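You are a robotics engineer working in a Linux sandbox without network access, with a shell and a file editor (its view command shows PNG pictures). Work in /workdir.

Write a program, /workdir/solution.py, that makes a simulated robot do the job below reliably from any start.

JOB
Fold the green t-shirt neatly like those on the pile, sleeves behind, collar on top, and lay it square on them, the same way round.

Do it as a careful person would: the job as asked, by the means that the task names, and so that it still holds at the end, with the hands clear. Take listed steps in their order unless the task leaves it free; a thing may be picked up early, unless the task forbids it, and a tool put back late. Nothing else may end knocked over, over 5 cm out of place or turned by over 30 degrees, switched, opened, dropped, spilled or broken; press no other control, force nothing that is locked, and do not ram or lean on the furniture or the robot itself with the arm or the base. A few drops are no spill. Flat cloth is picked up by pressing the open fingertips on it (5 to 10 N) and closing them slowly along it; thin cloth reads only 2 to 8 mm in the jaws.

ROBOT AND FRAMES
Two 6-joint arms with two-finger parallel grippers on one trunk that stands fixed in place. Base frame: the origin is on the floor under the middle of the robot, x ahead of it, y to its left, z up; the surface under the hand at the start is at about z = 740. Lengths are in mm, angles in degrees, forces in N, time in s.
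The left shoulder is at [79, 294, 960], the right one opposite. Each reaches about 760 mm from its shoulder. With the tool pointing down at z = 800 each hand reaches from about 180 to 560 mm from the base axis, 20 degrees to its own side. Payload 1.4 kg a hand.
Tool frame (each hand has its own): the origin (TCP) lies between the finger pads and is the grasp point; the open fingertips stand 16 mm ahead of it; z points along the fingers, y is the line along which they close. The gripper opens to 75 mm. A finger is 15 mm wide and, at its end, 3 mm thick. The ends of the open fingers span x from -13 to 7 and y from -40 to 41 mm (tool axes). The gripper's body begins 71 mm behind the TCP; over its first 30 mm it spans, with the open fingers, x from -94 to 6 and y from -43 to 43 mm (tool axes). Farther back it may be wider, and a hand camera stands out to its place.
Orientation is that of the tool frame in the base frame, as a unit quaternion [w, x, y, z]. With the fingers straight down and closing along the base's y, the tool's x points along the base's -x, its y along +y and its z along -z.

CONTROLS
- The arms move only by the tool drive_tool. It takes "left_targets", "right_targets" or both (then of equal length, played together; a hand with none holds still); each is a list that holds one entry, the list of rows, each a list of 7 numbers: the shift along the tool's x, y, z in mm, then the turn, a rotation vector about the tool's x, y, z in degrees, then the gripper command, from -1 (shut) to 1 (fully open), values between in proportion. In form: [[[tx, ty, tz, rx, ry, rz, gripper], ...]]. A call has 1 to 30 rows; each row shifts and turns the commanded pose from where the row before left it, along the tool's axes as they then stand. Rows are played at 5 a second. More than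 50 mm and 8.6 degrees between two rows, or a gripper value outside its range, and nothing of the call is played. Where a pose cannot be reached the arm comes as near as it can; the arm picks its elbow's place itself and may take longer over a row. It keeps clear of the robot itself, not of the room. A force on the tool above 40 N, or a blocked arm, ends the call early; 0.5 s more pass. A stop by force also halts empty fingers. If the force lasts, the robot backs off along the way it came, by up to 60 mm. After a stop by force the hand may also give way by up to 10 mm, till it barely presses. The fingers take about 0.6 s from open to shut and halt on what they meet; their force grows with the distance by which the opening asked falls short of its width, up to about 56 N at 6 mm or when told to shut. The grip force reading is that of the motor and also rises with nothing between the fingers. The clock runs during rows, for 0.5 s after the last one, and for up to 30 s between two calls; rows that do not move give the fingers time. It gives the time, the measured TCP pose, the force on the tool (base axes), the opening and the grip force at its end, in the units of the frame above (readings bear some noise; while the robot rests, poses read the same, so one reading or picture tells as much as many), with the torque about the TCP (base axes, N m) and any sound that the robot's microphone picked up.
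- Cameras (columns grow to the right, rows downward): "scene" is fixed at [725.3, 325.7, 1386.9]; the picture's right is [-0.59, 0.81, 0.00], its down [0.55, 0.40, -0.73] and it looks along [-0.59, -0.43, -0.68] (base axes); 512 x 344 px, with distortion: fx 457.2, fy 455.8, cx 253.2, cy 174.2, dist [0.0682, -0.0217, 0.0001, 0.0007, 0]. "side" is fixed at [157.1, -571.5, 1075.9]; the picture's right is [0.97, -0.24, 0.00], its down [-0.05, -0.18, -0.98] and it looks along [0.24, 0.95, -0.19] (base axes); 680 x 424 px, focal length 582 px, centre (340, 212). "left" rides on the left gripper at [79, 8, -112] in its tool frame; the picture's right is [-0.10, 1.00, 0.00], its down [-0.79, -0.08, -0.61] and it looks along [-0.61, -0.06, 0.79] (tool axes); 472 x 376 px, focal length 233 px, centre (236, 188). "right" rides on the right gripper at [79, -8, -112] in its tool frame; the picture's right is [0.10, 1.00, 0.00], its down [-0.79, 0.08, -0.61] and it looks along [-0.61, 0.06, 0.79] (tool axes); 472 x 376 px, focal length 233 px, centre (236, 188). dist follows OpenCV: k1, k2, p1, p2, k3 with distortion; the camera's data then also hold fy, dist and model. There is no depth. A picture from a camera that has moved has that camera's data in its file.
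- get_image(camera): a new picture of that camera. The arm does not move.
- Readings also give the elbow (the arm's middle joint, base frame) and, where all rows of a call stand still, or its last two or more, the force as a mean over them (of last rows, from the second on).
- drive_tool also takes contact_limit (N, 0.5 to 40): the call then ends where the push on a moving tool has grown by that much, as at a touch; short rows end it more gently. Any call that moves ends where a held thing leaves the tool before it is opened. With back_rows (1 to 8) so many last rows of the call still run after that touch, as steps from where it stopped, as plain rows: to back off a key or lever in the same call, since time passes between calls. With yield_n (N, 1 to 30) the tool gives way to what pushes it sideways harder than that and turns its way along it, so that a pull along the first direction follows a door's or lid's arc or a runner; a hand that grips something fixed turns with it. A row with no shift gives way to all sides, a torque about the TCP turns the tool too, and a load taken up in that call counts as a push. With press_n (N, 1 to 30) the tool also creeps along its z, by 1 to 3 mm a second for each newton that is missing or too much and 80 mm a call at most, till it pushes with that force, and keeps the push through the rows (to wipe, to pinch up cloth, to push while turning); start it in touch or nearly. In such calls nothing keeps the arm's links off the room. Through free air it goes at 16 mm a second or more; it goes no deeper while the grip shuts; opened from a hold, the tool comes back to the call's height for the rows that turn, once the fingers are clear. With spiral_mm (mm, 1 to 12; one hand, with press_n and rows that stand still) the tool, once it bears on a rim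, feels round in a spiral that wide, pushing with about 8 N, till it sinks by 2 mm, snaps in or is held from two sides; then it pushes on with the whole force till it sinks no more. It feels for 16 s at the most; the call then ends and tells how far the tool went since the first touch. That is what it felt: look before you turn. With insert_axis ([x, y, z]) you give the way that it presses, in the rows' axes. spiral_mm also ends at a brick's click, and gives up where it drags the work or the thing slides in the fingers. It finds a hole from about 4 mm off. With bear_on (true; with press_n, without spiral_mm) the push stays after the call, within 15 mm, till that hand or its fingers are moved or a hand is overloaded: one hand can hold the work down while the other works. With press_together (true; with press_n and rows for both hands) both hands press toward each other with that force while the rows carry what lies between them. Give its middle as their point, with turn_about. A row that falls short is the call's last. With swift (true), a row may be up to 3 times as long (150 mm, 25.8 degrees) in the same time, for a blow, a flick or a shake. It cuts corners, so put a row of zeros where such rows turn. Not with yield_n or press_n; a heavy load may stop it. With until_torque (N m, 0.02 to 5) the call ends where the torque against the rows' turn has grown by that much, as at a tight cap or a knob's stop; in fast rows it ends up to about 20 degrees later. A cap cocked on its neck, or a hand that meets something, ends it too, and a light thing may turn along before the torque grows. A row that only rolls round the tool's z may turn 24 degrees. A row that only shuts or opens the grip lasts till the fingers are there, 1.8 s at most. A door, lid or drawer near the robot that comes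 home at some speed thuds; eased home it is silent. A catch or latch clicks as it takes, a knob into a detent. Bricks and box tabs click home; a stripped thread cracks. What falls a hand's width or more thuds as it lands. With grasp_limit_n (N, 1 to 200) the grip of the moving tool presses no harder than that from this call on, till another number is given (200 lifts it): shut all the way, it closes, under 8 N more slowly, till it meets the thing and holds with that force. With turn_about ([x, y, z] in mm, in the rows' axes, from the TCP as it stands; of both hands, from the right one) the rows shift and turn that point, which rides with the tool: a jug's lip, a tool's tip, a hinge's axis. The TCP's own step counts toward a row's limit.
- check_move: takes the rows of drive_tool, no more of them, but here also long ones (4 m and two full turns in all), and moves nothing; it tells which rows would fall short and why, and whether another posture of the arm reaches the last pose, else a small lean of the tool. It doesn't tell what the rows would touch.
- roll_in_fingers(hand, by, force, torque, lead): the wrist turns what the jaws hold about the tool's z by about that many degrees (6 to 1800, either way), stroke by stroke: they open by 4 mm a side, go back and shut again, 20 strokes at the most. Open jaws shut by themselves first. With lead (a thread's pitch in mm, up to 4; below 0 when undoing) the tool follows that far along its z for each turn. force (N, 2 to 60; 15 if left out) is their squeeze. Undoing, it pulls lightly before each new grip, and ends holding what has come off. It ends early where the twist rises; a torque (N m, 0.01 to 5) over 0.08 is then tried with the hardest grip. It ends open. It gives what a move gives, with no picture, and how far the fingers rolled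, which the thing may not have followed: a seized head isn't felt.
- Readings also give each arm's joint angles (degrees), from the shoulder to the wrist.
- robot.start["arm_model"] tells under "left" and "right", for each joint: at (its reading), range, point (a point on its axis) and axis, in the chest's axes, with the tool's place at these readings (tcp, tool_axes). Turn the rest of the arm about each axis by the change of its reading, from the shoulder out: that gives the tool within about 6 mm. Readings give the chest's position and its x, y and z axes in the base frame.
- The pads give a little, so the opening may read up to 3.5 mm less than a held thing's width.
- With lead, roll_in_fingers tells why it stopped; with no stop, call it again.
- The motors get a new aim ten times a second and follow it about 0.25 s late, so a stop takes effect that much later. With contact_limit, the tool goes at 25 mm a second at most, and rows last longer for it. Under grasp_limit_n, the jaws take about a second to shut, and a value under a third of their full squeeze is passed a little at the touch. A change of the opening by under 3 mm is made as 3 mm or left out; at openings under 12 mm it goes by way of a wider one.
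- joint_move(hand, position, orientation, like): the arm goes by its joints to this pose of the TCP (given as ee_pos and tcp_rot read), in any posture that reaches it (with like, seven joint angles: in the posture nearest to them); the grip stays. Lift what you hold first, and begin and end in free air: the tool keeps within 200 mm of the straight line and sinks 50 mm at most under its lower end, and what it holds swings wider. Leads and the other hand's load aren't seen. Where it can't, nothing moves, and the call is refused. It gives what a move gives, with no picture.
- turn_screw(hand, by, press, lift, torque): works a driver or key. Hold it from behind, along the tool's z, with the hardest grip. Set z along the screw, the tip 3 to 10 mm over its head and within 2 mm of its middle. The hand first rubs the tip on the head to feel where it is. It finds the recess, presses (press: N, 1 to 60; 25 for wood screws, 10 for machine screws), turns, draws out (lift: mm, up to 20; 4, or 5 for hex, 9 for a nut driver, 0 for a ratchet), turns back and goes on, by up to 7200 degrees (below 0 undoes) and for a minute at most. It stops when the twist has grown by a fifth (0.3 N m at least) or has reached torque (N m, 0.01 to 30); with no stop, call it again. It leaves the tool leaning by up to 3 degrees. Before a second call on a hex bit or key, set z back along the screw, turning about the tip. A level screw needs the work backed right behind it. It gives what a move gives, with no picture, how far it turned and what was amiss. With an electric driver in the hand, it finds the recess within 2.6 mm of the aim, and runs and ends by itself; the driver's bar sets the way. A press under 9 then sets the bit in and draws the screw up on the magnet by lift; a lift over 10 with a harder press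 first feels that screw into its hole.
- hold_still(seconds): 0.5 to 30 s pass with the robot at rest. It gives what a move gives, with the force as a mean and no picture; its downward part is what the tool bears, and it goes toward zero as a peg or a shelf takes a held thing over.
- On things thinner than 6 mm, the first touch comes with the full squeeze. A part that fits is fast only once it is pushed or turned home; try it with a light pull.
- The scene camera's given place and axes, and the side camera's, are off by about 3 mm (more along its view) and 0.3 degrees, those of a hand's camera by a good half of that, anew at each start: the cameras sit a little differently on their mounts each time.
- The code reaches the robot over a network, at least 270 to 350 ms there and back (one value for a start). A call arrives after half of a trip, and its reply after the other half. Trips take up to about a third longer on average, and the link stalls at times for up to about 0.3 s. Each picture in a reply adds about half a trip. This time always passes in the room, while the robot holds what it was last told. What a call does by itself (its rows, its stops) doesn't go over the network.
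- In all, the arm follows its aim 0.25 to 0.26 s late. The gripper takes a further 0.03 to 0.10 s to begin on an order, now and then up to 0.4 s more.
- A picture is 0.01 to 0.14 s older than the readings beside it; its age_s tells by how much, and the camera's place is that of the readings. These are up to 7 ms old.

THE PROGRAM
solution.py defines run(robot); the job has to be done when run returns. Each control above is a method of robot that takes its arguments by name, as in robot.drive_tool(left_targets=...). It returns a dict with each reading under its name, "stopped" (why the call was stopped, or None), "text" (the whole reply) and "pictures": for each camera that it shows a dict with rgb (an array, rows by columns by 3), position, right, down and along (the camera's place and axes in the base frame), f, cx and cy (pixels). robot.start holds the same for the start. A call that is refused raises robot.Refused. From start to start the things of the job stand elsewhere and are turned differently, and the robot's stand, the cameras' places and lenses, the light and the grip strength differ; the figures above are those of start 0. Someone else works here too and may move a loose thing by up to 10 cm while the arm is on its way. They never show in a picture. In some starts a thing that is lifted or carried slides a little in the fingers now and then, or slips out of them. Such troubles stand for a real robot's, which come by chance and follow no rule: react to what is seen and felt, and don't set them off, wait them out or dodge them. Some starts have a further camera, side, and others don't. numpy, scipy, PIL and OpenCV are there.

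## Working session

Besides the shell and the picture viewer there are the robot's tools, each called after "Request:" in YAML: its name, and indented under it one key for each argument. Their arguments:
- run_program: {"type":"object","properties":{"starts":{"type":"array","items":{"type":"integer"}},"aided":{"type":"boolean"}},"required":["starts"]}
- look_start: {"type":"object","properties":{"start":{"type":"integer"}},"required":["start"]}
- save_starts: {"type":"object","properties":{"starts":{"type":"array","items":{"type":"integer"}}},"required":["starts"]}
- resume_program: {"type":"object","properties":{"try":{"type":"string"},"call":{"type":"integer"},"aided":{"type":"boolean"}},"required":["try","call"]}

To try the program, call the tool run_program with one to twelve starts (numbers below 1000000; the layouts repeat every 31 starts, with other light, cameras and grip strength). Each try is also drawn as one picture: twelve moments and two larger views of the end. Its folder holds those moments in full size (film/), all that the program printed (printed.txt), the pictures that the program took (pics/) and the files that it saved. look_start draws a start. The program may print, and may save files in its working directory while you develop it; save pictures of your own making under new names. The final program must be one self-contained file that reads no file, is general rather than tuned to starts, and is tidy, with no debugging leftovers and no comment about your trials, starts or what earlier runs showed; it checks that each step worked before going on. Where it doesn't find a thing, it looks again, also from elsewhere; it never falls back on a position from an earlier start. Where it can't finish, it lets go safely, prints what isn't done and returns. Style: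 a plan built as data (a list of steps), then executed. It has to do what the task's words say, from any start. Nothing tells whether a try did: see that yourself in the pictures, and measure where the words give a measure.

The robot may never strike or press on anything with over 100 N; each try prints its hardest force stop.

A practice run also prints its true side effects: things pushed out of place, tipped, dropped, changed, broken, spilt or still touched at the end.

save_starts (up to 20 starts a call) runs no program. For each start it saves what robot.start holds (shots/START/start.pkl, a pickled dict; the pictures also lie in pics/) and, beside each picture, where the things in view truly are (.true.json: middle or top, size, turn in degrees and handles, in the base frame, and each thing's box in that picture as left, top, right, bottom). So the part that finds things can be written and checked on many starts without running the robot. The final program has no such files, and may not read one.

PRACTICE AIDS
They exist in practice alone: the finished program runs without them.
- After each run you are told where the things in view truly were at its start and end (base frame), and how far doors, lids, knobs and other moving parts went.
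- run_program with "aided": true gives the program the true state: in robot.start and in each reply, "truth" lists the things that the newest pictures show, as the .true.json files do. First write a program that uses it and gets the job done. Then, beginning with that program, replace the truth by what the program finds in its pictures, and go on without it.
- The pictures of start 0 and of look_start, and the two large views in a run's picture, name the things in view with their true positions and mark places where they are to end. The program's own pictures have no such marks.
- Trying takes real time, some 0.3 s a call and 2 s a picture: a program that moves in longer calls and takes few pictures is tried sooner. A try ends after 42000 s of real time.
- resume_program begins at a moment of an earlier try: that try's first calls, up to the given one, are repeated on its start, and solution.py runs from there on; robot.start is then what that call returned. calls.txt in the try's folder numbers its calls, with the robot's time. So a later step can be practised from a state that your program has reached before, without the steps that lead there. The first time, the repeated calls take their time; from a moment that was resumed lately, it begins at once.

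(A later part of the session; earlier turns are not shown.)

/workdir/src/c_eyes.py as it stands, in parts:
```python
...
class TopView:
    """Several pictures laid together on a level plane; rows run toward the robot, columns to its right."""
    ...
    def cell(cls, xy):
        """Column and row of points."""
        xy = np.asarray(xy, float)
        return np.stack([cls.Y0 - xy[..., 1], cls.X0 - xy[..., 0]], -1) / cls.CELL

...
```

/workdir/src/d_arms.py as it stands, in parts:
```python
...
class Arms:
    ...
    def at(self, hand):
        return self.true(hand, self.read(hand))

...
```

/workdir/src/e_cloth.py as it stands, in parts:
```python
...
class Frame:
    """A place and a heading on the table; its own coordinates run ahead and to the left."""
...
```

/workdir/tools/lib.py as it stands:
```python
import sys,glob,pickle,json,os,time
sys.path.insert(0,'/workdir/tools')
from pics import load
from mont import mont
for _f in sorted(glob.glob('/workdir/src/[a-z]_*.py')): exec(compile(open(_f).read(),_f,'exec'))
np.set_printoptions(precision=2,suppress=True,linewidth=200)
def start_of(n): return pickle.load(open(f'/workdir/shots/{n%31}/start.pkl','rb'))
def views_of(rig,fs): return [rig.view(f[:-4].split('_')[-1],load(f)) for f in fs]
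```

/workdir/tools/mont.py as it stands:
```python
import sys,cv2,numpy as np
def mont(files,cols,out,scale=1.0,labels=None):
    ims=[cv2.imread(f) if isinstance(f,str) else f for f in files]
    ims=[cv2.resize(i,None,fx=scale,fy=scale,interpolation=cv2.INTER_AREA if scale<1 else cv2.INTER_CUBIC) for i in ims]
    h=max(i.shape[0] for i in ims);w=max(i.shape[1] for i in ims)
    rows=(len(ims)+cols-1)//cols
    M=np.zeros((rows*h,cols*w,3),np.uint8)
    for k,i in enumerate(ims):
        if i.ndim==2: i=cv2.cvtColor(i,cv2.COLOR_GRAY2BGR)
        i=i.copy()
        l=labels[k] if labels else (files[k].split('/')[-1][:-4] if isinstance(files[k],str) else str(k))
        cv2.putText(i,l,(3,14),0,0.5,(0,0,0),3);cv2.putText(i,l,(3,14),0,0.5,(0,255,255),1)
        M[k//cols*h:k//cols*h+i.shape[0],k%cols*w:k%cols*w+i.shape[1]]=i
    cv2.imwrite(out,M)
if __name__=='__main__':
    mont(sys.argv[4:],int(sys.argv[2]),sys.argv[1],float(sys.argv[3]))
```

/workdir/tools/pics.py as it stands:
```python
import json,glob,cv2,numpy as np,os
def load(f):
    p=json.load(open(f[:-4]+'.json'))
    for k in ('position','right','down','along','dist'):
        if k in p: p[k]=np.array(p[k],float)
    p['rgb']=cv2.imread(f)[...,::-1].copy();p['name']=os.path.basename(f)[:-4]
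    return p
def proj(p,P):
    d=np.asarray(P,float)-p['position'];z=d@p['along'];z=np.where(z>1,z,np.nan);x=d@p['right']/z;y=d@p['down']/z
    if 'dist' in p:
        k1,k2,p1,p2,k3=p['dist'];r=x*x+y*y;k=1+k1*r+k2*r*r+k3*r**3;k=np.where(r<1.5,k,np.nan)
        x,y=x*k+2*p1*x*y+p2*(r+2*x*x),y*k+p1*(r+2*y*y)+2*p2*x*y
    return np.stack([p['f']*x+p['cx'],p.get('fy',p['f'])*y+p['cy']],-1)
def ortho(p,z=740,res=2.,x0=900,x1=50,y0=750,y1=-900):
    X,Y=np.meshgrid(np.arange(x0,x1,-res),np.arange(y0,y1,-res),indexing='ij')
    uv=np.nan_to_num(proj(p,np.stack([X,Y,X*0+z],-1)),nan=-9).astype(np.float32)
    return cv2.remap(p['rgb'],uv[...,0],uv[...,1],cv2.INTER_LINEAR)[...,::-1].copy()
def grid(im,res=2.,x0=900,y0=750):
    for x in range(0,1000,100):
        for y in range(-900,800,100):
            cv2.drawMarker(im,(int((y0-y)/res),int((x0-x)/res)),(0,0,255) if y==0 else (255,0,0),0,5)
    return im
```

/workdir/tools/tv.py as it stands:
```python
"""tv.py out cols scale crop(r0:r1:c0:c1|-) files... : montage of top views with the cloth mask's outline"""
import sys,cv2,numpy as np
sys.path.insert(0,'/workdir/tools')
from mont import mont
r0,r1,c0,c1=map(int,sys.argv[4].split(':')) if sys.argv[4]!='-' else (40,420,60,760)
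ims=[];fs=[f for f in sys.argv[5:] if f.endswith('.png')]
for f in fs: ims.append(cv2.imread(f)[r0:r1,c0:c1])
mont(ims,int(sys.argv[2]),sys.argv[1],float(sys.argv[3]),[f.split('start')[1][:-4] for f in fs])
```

View /workdir/v/a.png

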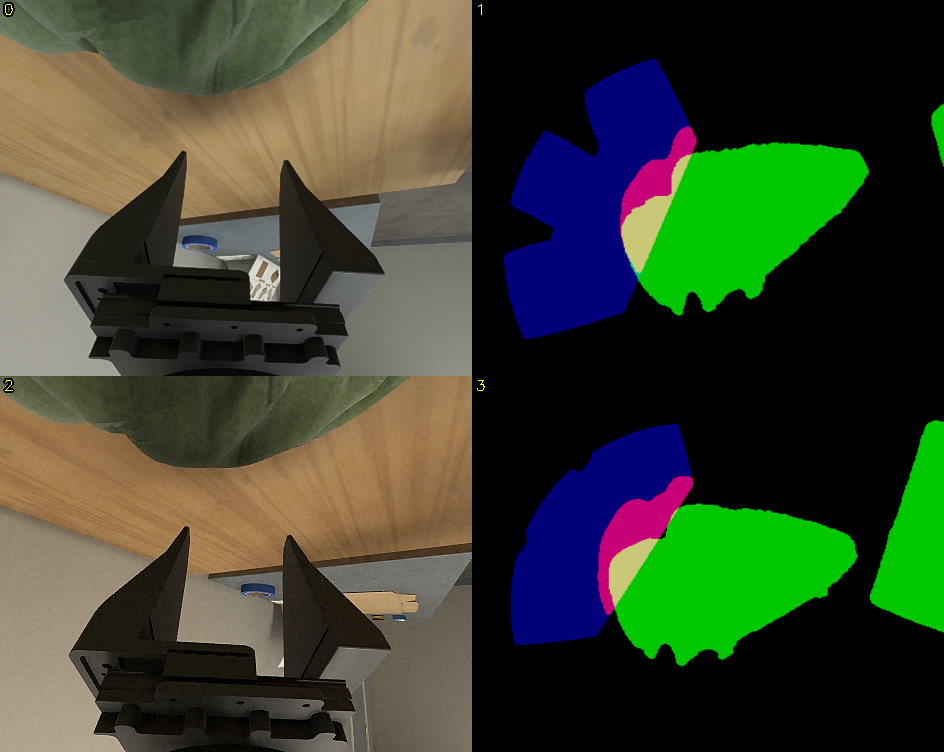

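```bash
cd /workdir && ls runs/029_start341/*.png | tr '\n' ' '; python3 tools/tv.py v/a.png 3 0.85 40:420:60:760 runs/029_start323/top0[1-6]*.png runs/029_start341/top0[0-5]*.png; grep -v '^c[0-9]* [0-9]*s r[0-9]* n[0-9]* *$' runs/029_start323/log.txt | sed -n '12,85p' | cut -c1-200
```

```text
runs/029_start341/film.png runs/029_start341/top00_calibrate.png runs/029_start341/top01_draw_heap_near.png runs/029_start341/top02_spread.png runs/029_start341/top03_fold_sides.png runs/029_start341/top04_fold_sides.png runs/029_start341/top05_fold_across.png runs/029_start341/top06_fetch_pile.png runs/029_start341/top07_stack.png runs/029_start341/top08_stack.png runs/029_start341/top09_return_pile.png runs/029_start341/top10_return_pile.png runs/029_start341/top11_return_pile.png heap [[412, -188], [411, 234], [215, 129]] 101 reach 639 area 81432
CHECKPOINT 2 call 45 wall 41
== draw_heap_near
pile [485, -453] 14 L351 W278 neck2 fill0.97
heap [[412, -188], [411, 234], [215, 129]] 101 reach 639 area 81432
c47 46s r2 n7      | r [409, -168, 866] l0 e[1, 1, 5] F[0, 0, 2] g67.9
c49 48s r13 n3      | r [412, -166, 777] l1 e[4, 2, 7] F[-3, -1, 2] g67.9
c50 51s r86 n10      | r [408, -163, 763] l1 e[4, 7, 17] F[-4, 0, 8] g5.6
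pinched [('right', [408, -168], 25, [0, 6], 5.6)]
c51 52s r54 n5      | r [458, -273, 791] l0 e[-3, 5, 1] F[-8, 0, 0] g5.6
c52 54s r39 n5      | r [458, -277, 851] l1 e[-3, 1, -9] F[-1, 1, -3] g29.4
c53 57s r5 n7      | r [311, -591, 1054] l13 e[1, -1, -10] F[-2, 2, -3] g74.7
pile [484, -453] 14 L351 W278 neck4 fill0.97
heap [[460, -298], [444, 147], [244, -8]] 104 reach 590 area 95768
pile [484, -453] 14 L351 W278 neck4 fill0.97
heap [[460, -298], [444, 147], [244, -8]] 104 reach 590 area 95768
CHECKPOINT 3 call 66 wall 256
== spread
pile [484, -453] 14 L351 W278 neck4 fill0.97
heap [[460, -298], [444, 147], [244, -8]] 104 reach 590 area 95768
c68 74s r2 n9      | r [441, 122, 866] l25 e[2, 0, 7] F[-10, -12, -2] g59.8
c70 76s r8 n3      | r [442, 125, 779] l25 e[3, 3, 10] F[1, 1, 2] g59.8
c71 79s r74 n10      | r [445, 132, 765] l28 e[7, 12, 21] F[2, 3, 5] g3.4
pinched [('right', [444, 127], 52, [6, 10], 3.4)]
c72 82s r75 n10      | r [584, -105, 935] l31 e[-4, 0, -16] F[8, 2, 0] g3.4
c73 84s r51 n7      | l [271, -10, 867] l4 e[4, 0, 6] F[-2, 1, 2] g49.0
c75 86s r28 n3      | l [281, -15, 775] l4 e[2, -2, 5] F[-3, 2, 2] g49.0
c76 89s r52 n10      | l [281, -20, 760] l4 e[3, -10, 14] F[-1, 0, 6] g4.7
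pinched [('left', [278, -12], -6, [2, -8], 4.7)]
c77 92s r67 n14      | r [424, -146, 1046] l24 e[4, 1, -5] F[6, 3, 2] g3.4 | l [420, 341, 1046] l15 e[0, -2, -4] F[0, -1, -2] g4.7
c78 94s r19 n1      | l [419, 374, 1049] l15 e[-1, -12, -1] F[-1, -4, -2] g4.7 | r [422, -179, 1047] l25 e[2, 10, -3] F[7, 4, 4] g3.4
c79 95s r16 n1      | l [415, 380, 1048] l15 e[-4, -17, -2] F[-5, -6, -5] g4.7 | r [422, -185, 1048] l26 e[2, 16, -2] F[5, 6, 3] g3.4
# span 564
c80 98s r44 n12      | l [277, 376, 1278] l60 e[2, -7, -2] F[1, -4, 3] g4.7 | r [277, -181, 1281] l61 e[2, 6, 1] F[3, 0, 3] g3.1
c82 103s r61 n18      | l [688, 376, 787] l42 e[-2, -7, 2] F[-15, -1, 1] g4.7 | r [687, -178, 787] l43 e[-3, 9, 2] F[-14, -1, 0] g3.1
c83 105s r21 n5      | l [687, 381, 839] l41 e[-3, -2, -16] F[-6, -1, -2] g29.4 | r [686, -183, 840] l42 e[-4, 3, -16] F[-3, -1, -2] g30.1
c84 108s r6 n9      | r [312, -591, 1061] l14 e[2, -2, -2] F[1, -3, 0] g74.4
c86 110s r1 n7      | l [443, 96, 1103] l26 e[5, 2, -4] F[6, -1, 5] g75.0 | r [364, -524, 1088] l26 e[-2, -4, -4] F[5, -7, 5] g74.4
pile [485, -453] 14 L351 W278 neck4 fill0.97
body [334, 424] -99 fit 0.89 area 0.84
CHECKPOINT 4 call 97 wall 808
== fold_sides
pile [485, -453] 14 L351 W278 neck4 fill0.97
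body [334, 424] -99 fit 0.89 area 0.84
c99 125s r1 n4      | l [414, 398, 868] l1 e[2, 2, 7] F[2, 1, 2] g45.0
c101 127s r1 n3      | l [414, 397, 776] l1 e[3, 2, 6] F[0, 1, 3] g45.0
c102 130s r30 n10      | l [412, 395, 758] l0 e[3, 1, 12] F[-2, 0, 6] g2.5
pinched [('left', [412, 396], 81, [1, 0], 2.5)]
peak [643, 196]
c103 131s r20 n3      | l [415, 478, 776] l0 e[0, -4, 1] F[-7, -6, 0] g2.5
peak [684, 171]
peak [684, 171]
c110 140s r54 n10      | r [325, -136, 857] l0 e[0, 0, -4] F[6, 4, 0] g45.3
c111 141s r17 n3      | r [327, -133, 773] l0 e[2, 3, 3] F[0, 0, 3] g45.3
c112 144s r37 n10      | r [327, -135, 761] l0 e[4, 3, 15] F[0, 0, 12] g3.1
pinched [('right', [325, -136], 81, [2, 0], 3.1)]
c113 146s r35 n6      | l [398, 434, 941] l1 e[-2, -1, -9] F[5, 3, -1] g2.5 | r [398, -173, 947] l0 e[-2, 2, -3] F[-7, -2, -3] g2.8
c114 148s r20 n1      | l [398, 449, 950] l1 e[-2, -8, 0] F[-7, -7, -3] g2.5 | r [401, -190, 942] l1 e[1, 8, -8] F[6, 5, 1] g2.8
c115 149s r19 n1      | l [396, 454, 950] l2 e[-4, -15, 0] F[-7, -8, -2] g2.5 | r [402, -195, 944] l1 e[2, 14, -6] F[4, 6, 0] g2.8
# span 649
c116 152s r68 n13      | l [274, 446, 1236] l49 e[-1, -7, -4] F[3, -3, 4] g2.2 | r [275, -185, 1236] l50 e[0, 8, -4] F[2, -1, 4] g2.8
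c118 156s r58 n10      | l [544, 444, 1035] l43 e[-6, -9, -6] F[-6, -1, -3] g2.2 | r [541, -186, 1053] l44 e[-9, 7, -7] F[-8, 1, -5] g2.8
c119 159s r75 n13      | l [289, 447, 772] l10 e[1, -5, 0] F[3, 0, 0] g2.2 | r [295, -186, 773] l12 e[7, 7, 1] F[3, 3, -1] g2.8
c120 161s r42 n5      | l [287, 449, 836] l10 e[-1, -3, -6] F[1, -1, -4] g30.4 | r [284, -194, 835] l10 e[-4, -2, -7] F[2, 0, -3] g29.8
c121 164s r2 n11      | r [310, -590, 1062] l14 e[0, 0, -1] F[-2, 2, -3] g74.7
c123 167s r1 n7      | l [440, 98, 1103] l26 e[2, 4, -4] F[-5, 1, -2] g74.7 | r [364, -525, 1086] l26 e[-1, -5, -6] F[5, -8, 5] g74.7
pile [485, -453] 13 L352 W277 neck3 fill0.97
strip [418, 114] -89 L679 W285 neck13 fill0.97 [[125, -141], [146, -142], [129, -146]]
CHECKPOINT 5 call 134 wall 1411
pile [485, -453] 13 L352 W277 neck3 fill0.97
# strip [418, 114] -89 L679 W285 neck13 fill0.97
== fold_across
pile [485, -453] 13 L352 W277 neck3 fill0.97
strip [418, 114] -89 L679 W285 neck13 fill0.97 [[125, -141], [146, -142], [129, -146]]
```

View /workdir/v/a.png

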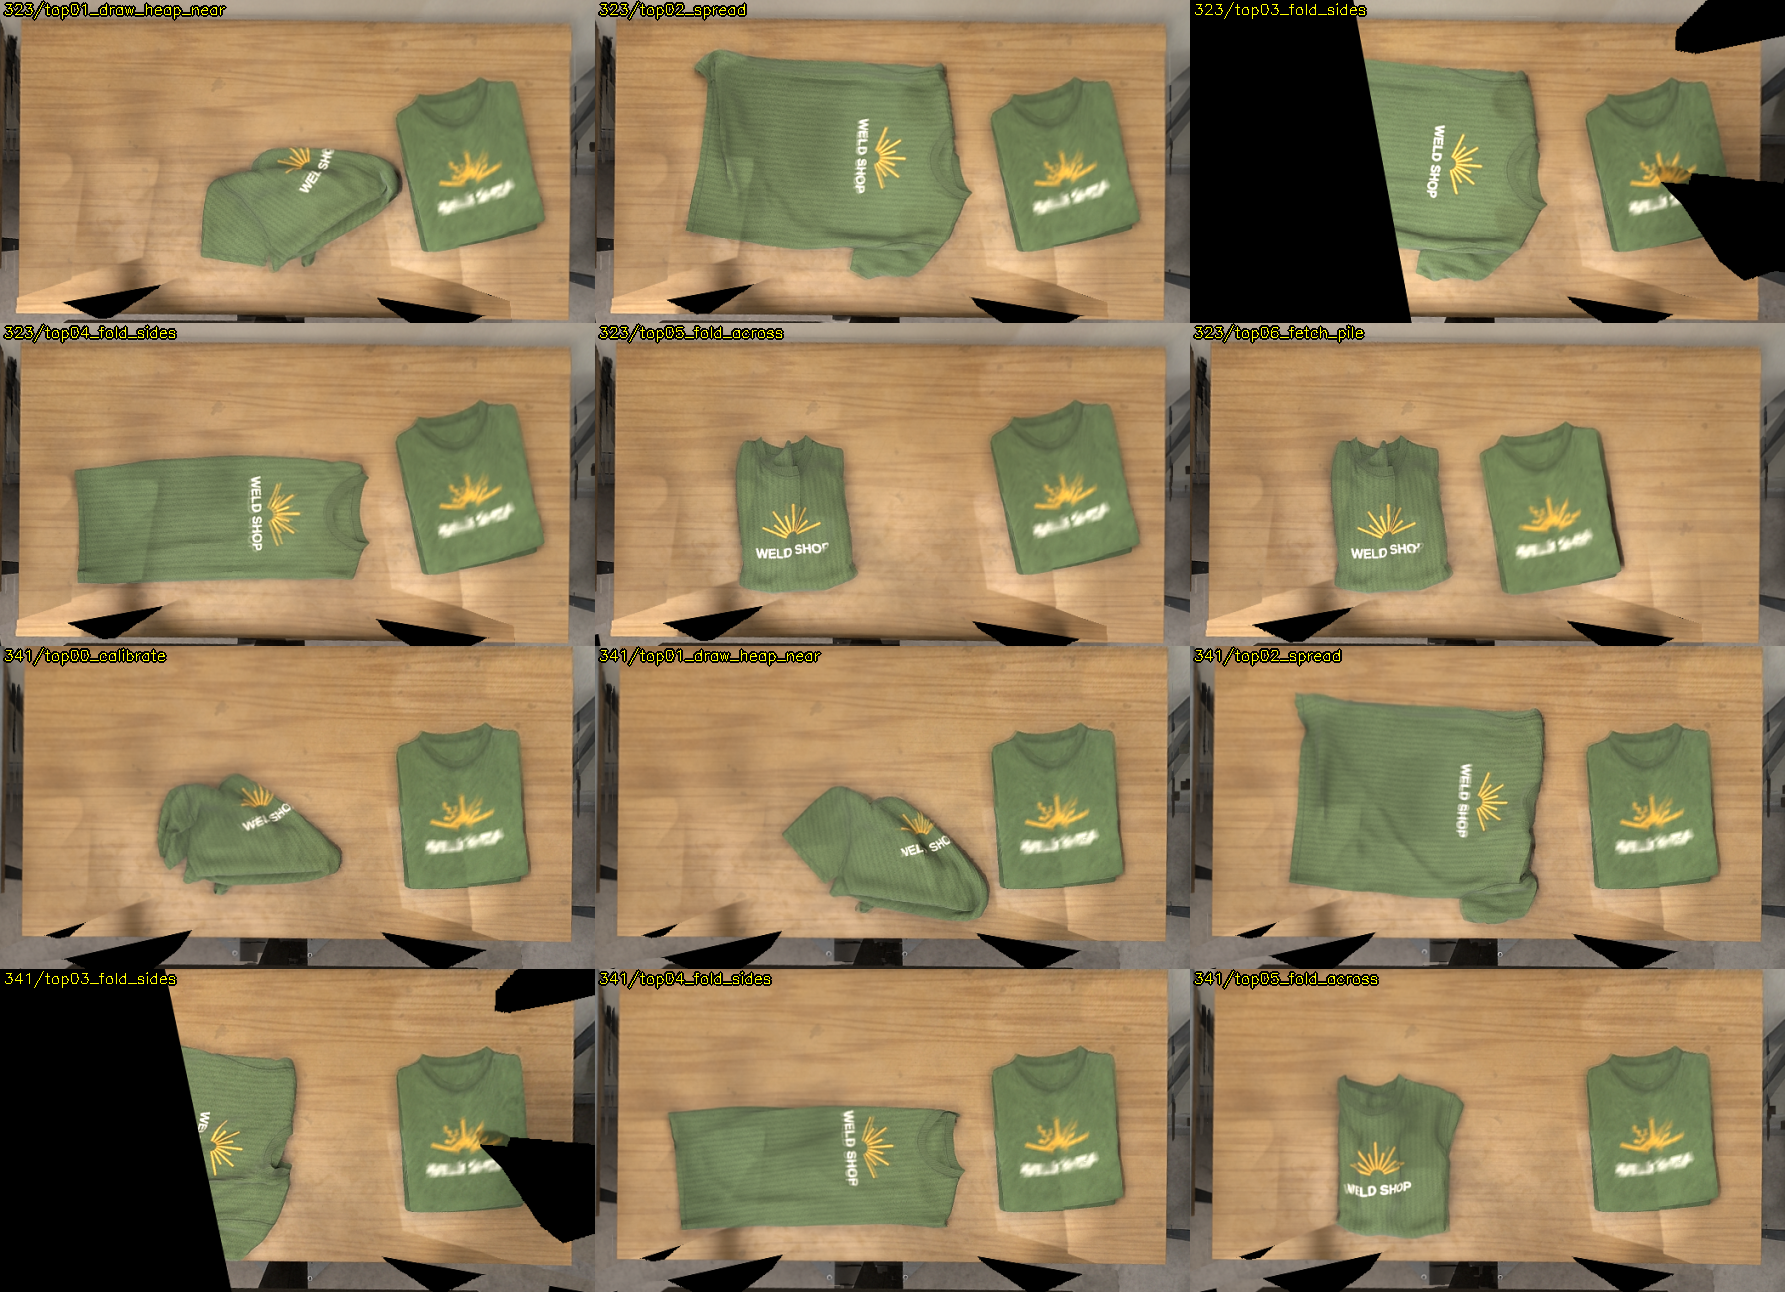

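```bash
cd /workdir && grep -v '^c[0-9]* [0-9]*s r[0-9]* n[0-9]* *$' runs/029_start341/log.txt | sed -n '10,62p' | cut -c1-170; ls runs/029_start341/pics | tr '\n' ' ' | cut -c1-1500; python3 tools/tv.py v/a.png 2 2.2 170:400:230:560 runs/029_start323/top0[01]*.png runs/029_start341/top0[01]*.png
```

```text
== make_room
pile [492, -438] 6 L348 W276 neck1 fill0.97
heap [[375, -164], [547, 229], [324, 204]] 77 reach 719 area 81828
CHECKPOINT 2 call 45 wall 46
== draw_heap_near
pile [492, -438] 6 L348 W276 neck1 fill0.97
heap [[375, -164], [547, 229], [324, 204]] 77 reach 719 area 81828
c47 49s r2 n6      | r [382, -145, 866] l0 e[3, 0, 5] F[2, 0, 3] g68.0
c49 51s r15 n3      | r [383, -144, 776] l0 e[4, 1, 6] F[0, -1, 2] g68.0
c50 54s r87 n10      | r [384, -136, 761] l2 e[7, 10, 15] F[-1, 0, 6] g5.4
pinched [('right', [380, -145], 1, [5, 9], 5.4)]
c51 56s r50 n5      | r [289, -259, 789] l1 e[3, 5, -1] F[5, 2, -2] g5.2
c52 58s r41 n5      | r [282, -262, 856] l0 e[-4, 2, -4] F[-1, 1, -3] g30.2
c53 60s r1 n6      | r [310, -599, 1061] l15 e[0, 0, 0] F[-4, 7, -5] g74.5
pile [493, -439] 5 L347 W276 neck3 fill0.98
heap [[269, -279], [548, 78], [297, 86]] 64 reach 617 area 95612
pile [493, -439] 5 L347 W276 neck3 fill0.98
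heap [[269, -279], [548, 78], [297, 86]] 64 reach 617 area 95612
CHECKPOINT 3 call 66 wall 259
== spread
pile [493, -439] 5 L347 W276 neck3 fill0.98
heap [[269, -279], [548, 78], [297, 86]] 64 reach 617 area 95612
c68 77s r1 n7      | r [525, 58, 862] l32 e[-2, -4, 3] F[-12, -11, -2] g59.6
c70 80s r16 n3      | r [530, 63, 778] l30 e[3, 2, 10] F[-8, -6, 2] g59.6
c71 82s r76 n10      | r [531, 65, 759] l31 e[7, 5, 15] F[-2, -1, 3] g6.5
pinched [('right', [534, 63], 12, [5, 4], 6.5)]
c72 85s r61 n8      | r [510, -81, 944] l32 e[2, 3, -6] F[7, 4, 1] g4.1
c73 88s r46 n8      | l [316, 70, 867] l1 e[4, -1, 6] F[0, -1, 3] g49.0
c75 90s r30 n3      | l [322, 62, 776] l0 e[2, -3, 6] F[-1, 0, 3] g49.0
c76 92s r62 n10      | l [316, 60, 763] l2 e[-1, -8, 16] F[0, -2, 10] g6.3
pinched [('left', [319, 66], -46, [-3, -6], 6.3)]
c77 96s r70 n14      | r [424, -152, 1045] l17 e[4, 3, -5] F[2, 2, 0] g4.1 | l [418, 332, 1048] l15 e[-2, -3, -2] F[-7, -2, -3] g4.3
c78 97s r17 n1      | l [417, 360, 1050] l15 e[-3, -17, -1] F[-9, -7, -7] g4.3 | r [422, -185, 1047] l18 e[2, 13, -3] F[6, 5, 3] g4.3
# span 545
c79 101s r42 n12      | l [277, 358, 1277] l60 e[2, -7, -3] F[1, -5, 4] g4.1 | r [277, -181, 1280] l61 e[2, 5, 0] F[1, 0, 4] g4.1
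c81 106s r61 n18      | l [690, 358, 788] l42 e[0, -7, 3] F[6, -1, -1] g4.1 | r [690, -176, 792] l44 e[0, 10, 7] F[-8, 0, 1] g4.1
c82 108s r26 n5      | l [688, 363, 840] l42 e[-2, -2, -14] F[4, -1, -2] g30.2 | r [687, -183, 838] l42 e[-3, 2, -17] F[-6, 0, -1] g30.2
c83 111s r6 n9      | r [314, -601, 1057] l15 e[4, -2, -4] F[1, 0, 0] g75.1
c85 114s r2 n7      | l [446, 93, 1111] l29 e[5, 3, -4] F[2, 0, 2] g75.1 | r [366, -534, 1084] l26 e[-1, -5, -4] F[2, -4, 2] g75.1
pile [492, -438] 6 L347 W276 neck3 fill0.97
body [322, 407] -96 fit 1.00 area 0.80
CHECKPOINT 4 call 96 wall 799
== fold_sides
pile [492, -438] 6 L347 W276 neck3 fill0.97
body [322, 407] -96 fit 1.00 area 0.80
c98 129s r1 n4      | l [404, 384, 867] l1 e[3, 1, 6] F[0, 0, 2] g45.0
c100 131s r1 n3      | l [404, 383, 775] l0 e[3, 0, 5] F[1, 1, 2] g45.0
c101 134s r31 n10      | l [404, 382, 759] l1 e[5, 0, 13] F[-3, -1, 7] g3.2
pinched [('left', [401, 383], 84, [3, -1], 3.2)]
peak [577, 72]
c102 136s r34 n7      | l [398, 596, 777] l0 e[1, -6, 2] F[-8, -8, 1] g3.2
peak [650, 127]
peak [650, 127]
000_left.json 000_left.png 000_right.json 000_right.png 000_scene.json 000_scene.png 000_side.json 000_side.png 002_left.json 002_left.png 003_right.json 003_right.png 005_left.json 005_left.png 007_right.json 007_right.png 009_left.json 009_left.png 010_right.json 010_right.png 012_left.json 012_left.png 014_right.json 014_right.png 016_left.json 016_left.png 017_right.json 017_right.png 020_left.json 020_left.png 021_right.json 021_right.png 023_left.json 023_left.png 024_right.json 024_right.png 026_left.json 026_left.png 028_right.json 028_right.png 030_left.json 030_left.png 031_right.json 031_right.png 033_left.json 033_left.png 035_right.json 035_right.png 037_right.json 037_right.png 040_left.json 040_left.png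 041_right.json 041_right.png 043_left.json 043_left.png 044_right.json 044_right.png 047_left.json 047_left.png 048_right.json 048_right.png 050_left.json 050_left.png 051_right.json 051_right.png 052_scene.json 052_scene.png 056_right.json 056_right.png 064_right.json 064_right.png 066_left.json 066_left.png 067_right.json 067_right.png 070_left.json 070_left.png 071_right.json 071_right.png 073_left.json 073_left.png 074_right.json 074_right.png 077_left.json 077_left.png 078_right.json 078_right.png 082_right.json 082_right.png 088_left.json 088_left.png 096_scene.json 096_scene.png 101_right.json 101_right.png 103_left.json 103_left.png 105_right.json 105_right.png 107_left.json 107_left.png 108_right.json 108_right.png 110_left.json 110_left.png 111_right.j
```

View /workdir/v/a.png

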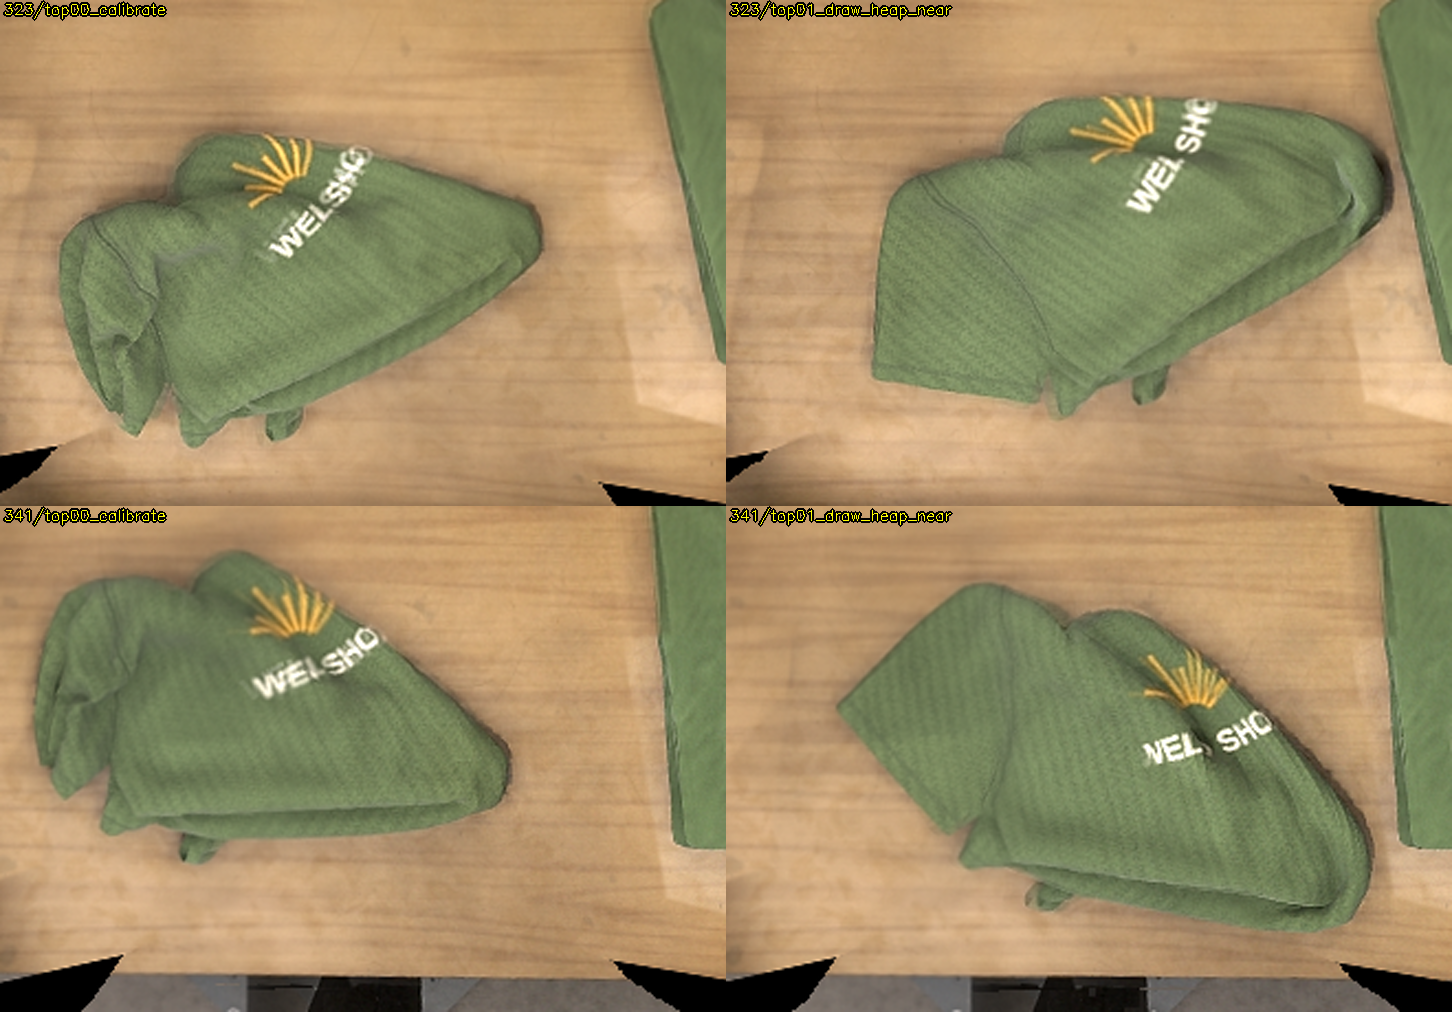

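```bash
cd /workdir && python3 - <<'E'
import sys; sys.path.insert(0,'tools')
from lib import *
ims=[]
for s,n in ((323,'02_spread'),(341,'02_spread'),(323,'04_fold_sides'),(341,'03_fold_sides')):
    im=cv2.imread(f'runs/029_start{s}/top{n}.png'); k=2.
    im=cv2.resize(im,None,fx=k,fy=k,interpolation=cv2.INTER_CUBIC)
    if 'spread' in n:
        b=Frame(*{323:([334,424],-99),341:([322,407],-96)}[s])
        P=[(0,0),(648,0),(679,166),(679,314),(648,480),(0,480)]
        cv2.polylines(im,[np.int32(TopView.cell([b.at(*p) for p in P])*k)],True,(0,0,255),1)
    ims.append(im[int(100*k):int(410*k),int(90*k):int(540*k)])
mont(ims,2,'v/a.png',1.0)
E
```

```text
(no output)
```

View /workdir/v/a.png

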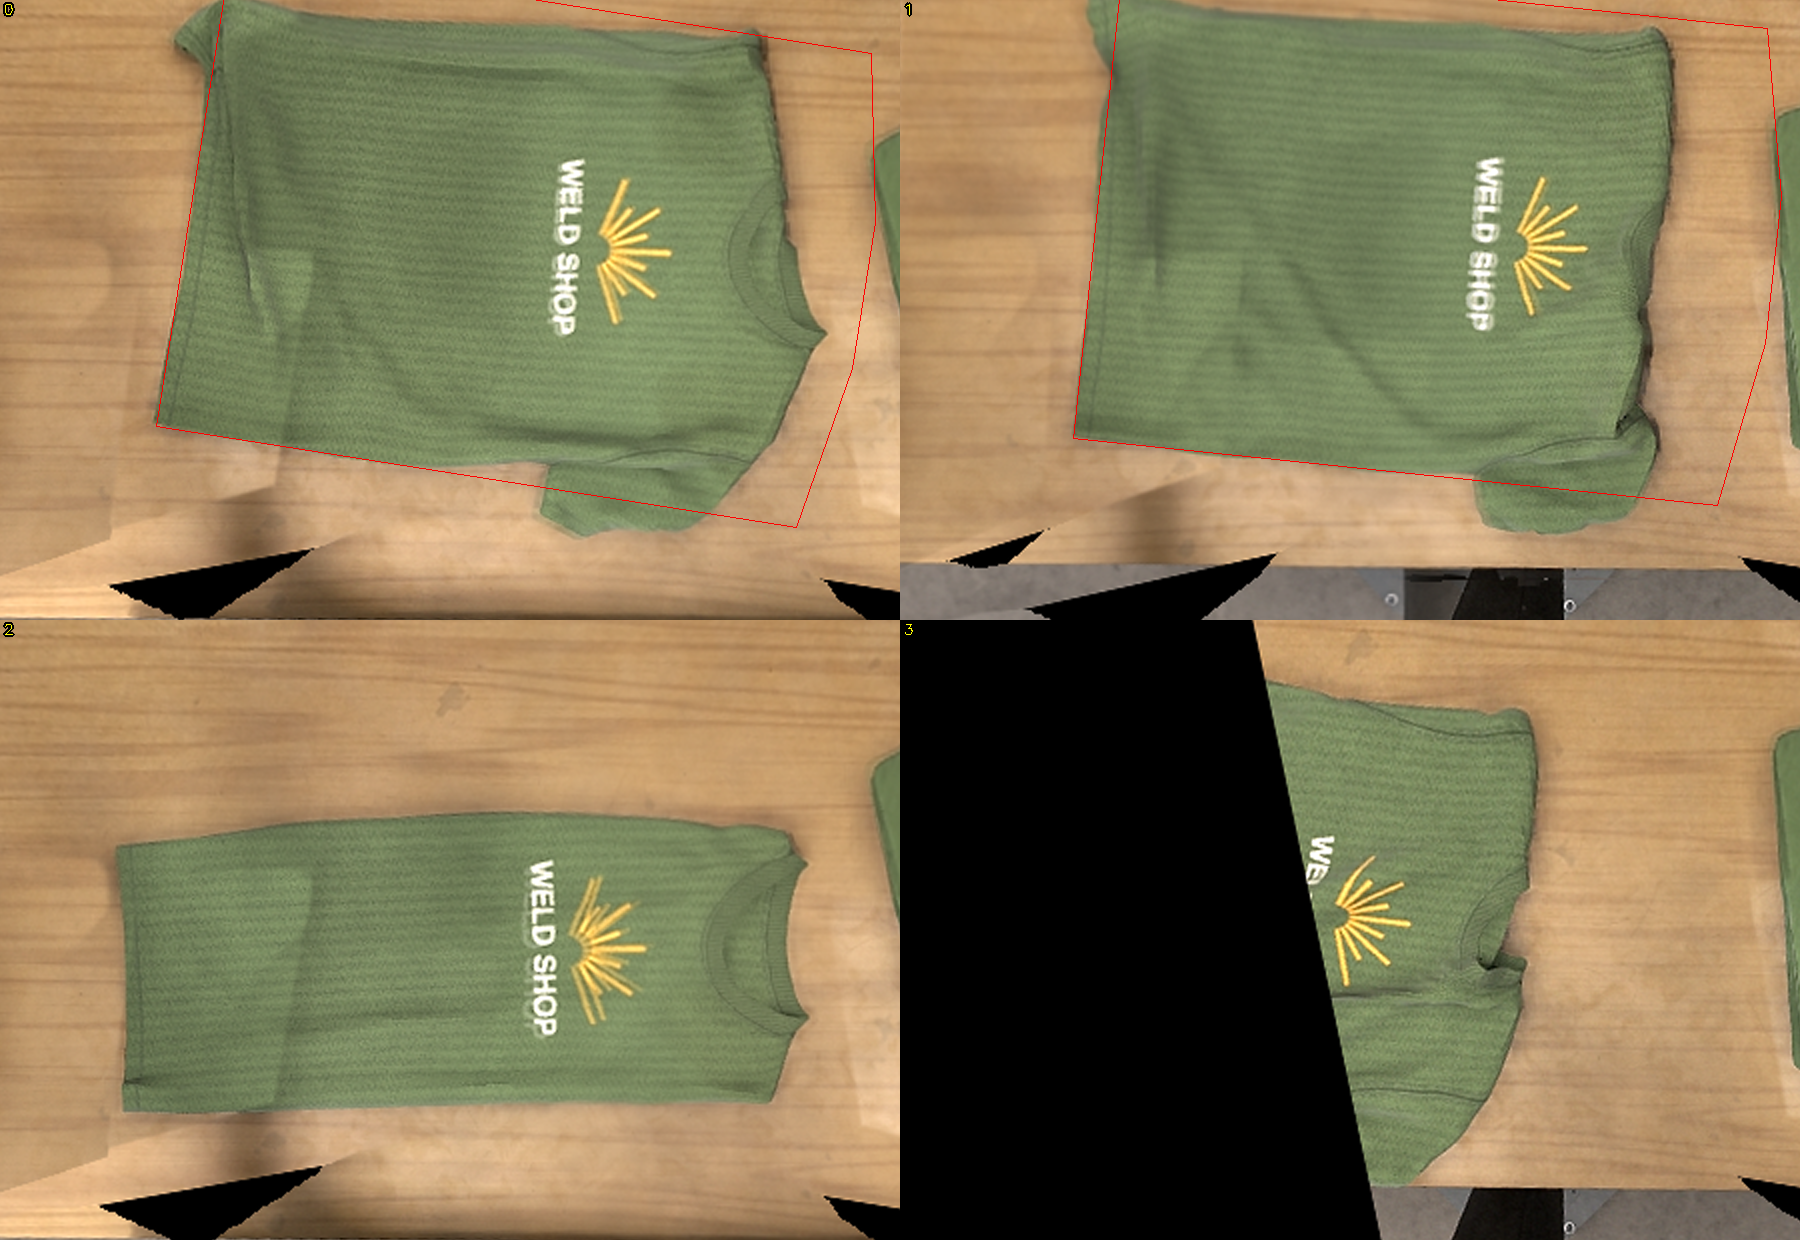

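```bash
cd /workdir && for r in 017 023 025 027; do ls runs/${r}_start0 | tr '\n' ' '; echo; done; cat exp/e14*.py | head -60
```

```text
calls.txt film film.png log.txt pics printed.txt rig.pkl solution.py states.pkl top00.pkl top00.png 
calls.txt film film.png log.txt pics printed.txt rig.pkl solution.py states.pkl top00.pkl top00.png 
calls.txt film film.png log.txt pics printed.txt rig.pkl solution.py states.pkl top00.pkl top00.png 
calls.txt film film.png log.txt pics printed.txt rig.pkl solution.py states.pkl 
def clear(d,ways):
    if DRY: return True
    rows={}
    for h,path in d.a.route(ways,150.,20.).items():
        p0,R0=d.a.sent[h];rows[h+'_targets']=[[]]
        for p,R,g in path: rows[h+'_targets'][0].append([float(v) for v in (*R0.T@(p-p0),*rotvec(R0.T@R),g)]);p0,R0=p,R
    t=d.robot.check_move(**rows)['text'];log('check',t[:150]);return 'short' not in t
@guarded
def run(robot):
    WALL[0]=2400
    d=Dev(robot,'017_start0');a=d.a;d.head0=-90;d.period=360
    d.pinch({'right':((330,165),0)},open_=1.)
    Rr=tool(10,45,80)
    a.move({'right':[(np.array([330,155,770.]),Rr,None)]})
    for yaw,lean in ((0,0),(0,-10),(-15,0),(-25,10),(-35,20)):
        R=tool(yaw,lean);p=np.array([502,165,740.])-TIP*R[:,2]
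        if clear(d,{'left':[(p+UP*100,R,1.),(p-UP*10,R,1.)]}): break
    d.grasp_tool=lambda *k:(yaw,lean)
    d.pinch({'left':((502,165),0)},open_=1.)
    D=180
    a.move({'left':[(np.array([504,165,810.]),tool(yaw,15,-40),None),(np.array([504,130,880.]),tool(0,25,-50),None)],'right':[(np.array([328,165,810.]),Rr,None),(np.array([328,115,880.]),tool(15,40,75),None)]});d.snap()
    pair(d,[(420,40,1020,-70),(450,30,1100,-45)],D);d.snap()
    pair(d,[(540,90,1140,-15),(630,120,1135,0)],D);d.snap();d.truth()
    pair(d,[(610,120,1075,0),(335,120,800,0),(300,120,778,0)],D);d.snap()
    d.release(HANDS,g=0);d.top()
```

```bash
cd /workdir && python3 - <<'E'
import sys; sys.path.insert(0,'tools')
from lib import *
ims=[]
for f in ('017_start0/top00.png','023_start0/top00.png','025_start0/top00.png','029_start323/top05_fold_across.png'):
    im=cv2.imread('runs/'+f); print(im.shape); ims.append(im)
mont([cv2.resize(i[120:400,200:620],None,fx=2,fy=2,interpolation=cv2.INTER_CUBIC) for i in ims],2,'v/a.png',1.0)
E
ls runs/025_start0/pics runs/023_start0/pics runs/025_start0/film | tr '\n' ' '
```

```text
(460, 880, 3)
(460, 880, 3)
(460, 880, 3)
(430, 830, 3)
runs/023_start0/pics: 174_left.json 174_left.png 178_right.json 178_right.png 181_right.json 181_right.png 186_left.json 186_left.png 189_left.json 189_left.png 191_scene.json 191_scene.png 192_side.json 192_side.png 194_scene.json 194_scene.png 195_side.json 195_side.png 197_scene.json 197_scene.png 198_side.json 198_side.png 199_scene.json 199_scene.png 201_scene.json 201_scene.png 202_side.json 202_side.png 205_left.json 205_left.png 206_right.json 206_right.png 208_left.json 208_left.png 209_right.json 209_right.png 211_left.json 211_left.png 213_right.json 213_right.png 214_left.json 214_left.png  runs/025_start0/film: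 00_199s.png 01_212s.png 02_212s.png 03_224s.png 04_228s.png 05_232s.png 06_232s.png 07_233s.png 08_237s.png 09_251s.png 10_251s.png 11_252s.png  runs/025_start0/pics: 217_left.json 217_left.png 220_right.json 220_right.png 227_right.json 227_right.png 230_left.json 230_left.png 231_right.json 231_right.png 234_left.json 234_left.png 235_right.json 235_right.png 237_scene.json 237_scene.png 238_side.json 238_side.png 240_scene.json 240_scene.png 241_side.json 241_side.png 242_scene.json 242_scene.png 244_scene.json 244_scene.png 245_side.json 245_side.png 248_left.json 248_left.png 249_right.json 249_right.png 251_left.json 251_left.png 252_right.json 252_right.png 254_left.json 254_left.png 255_right.json 255_right.png 256_left.json 256_left.png 259_right.json 259_right.png 
```

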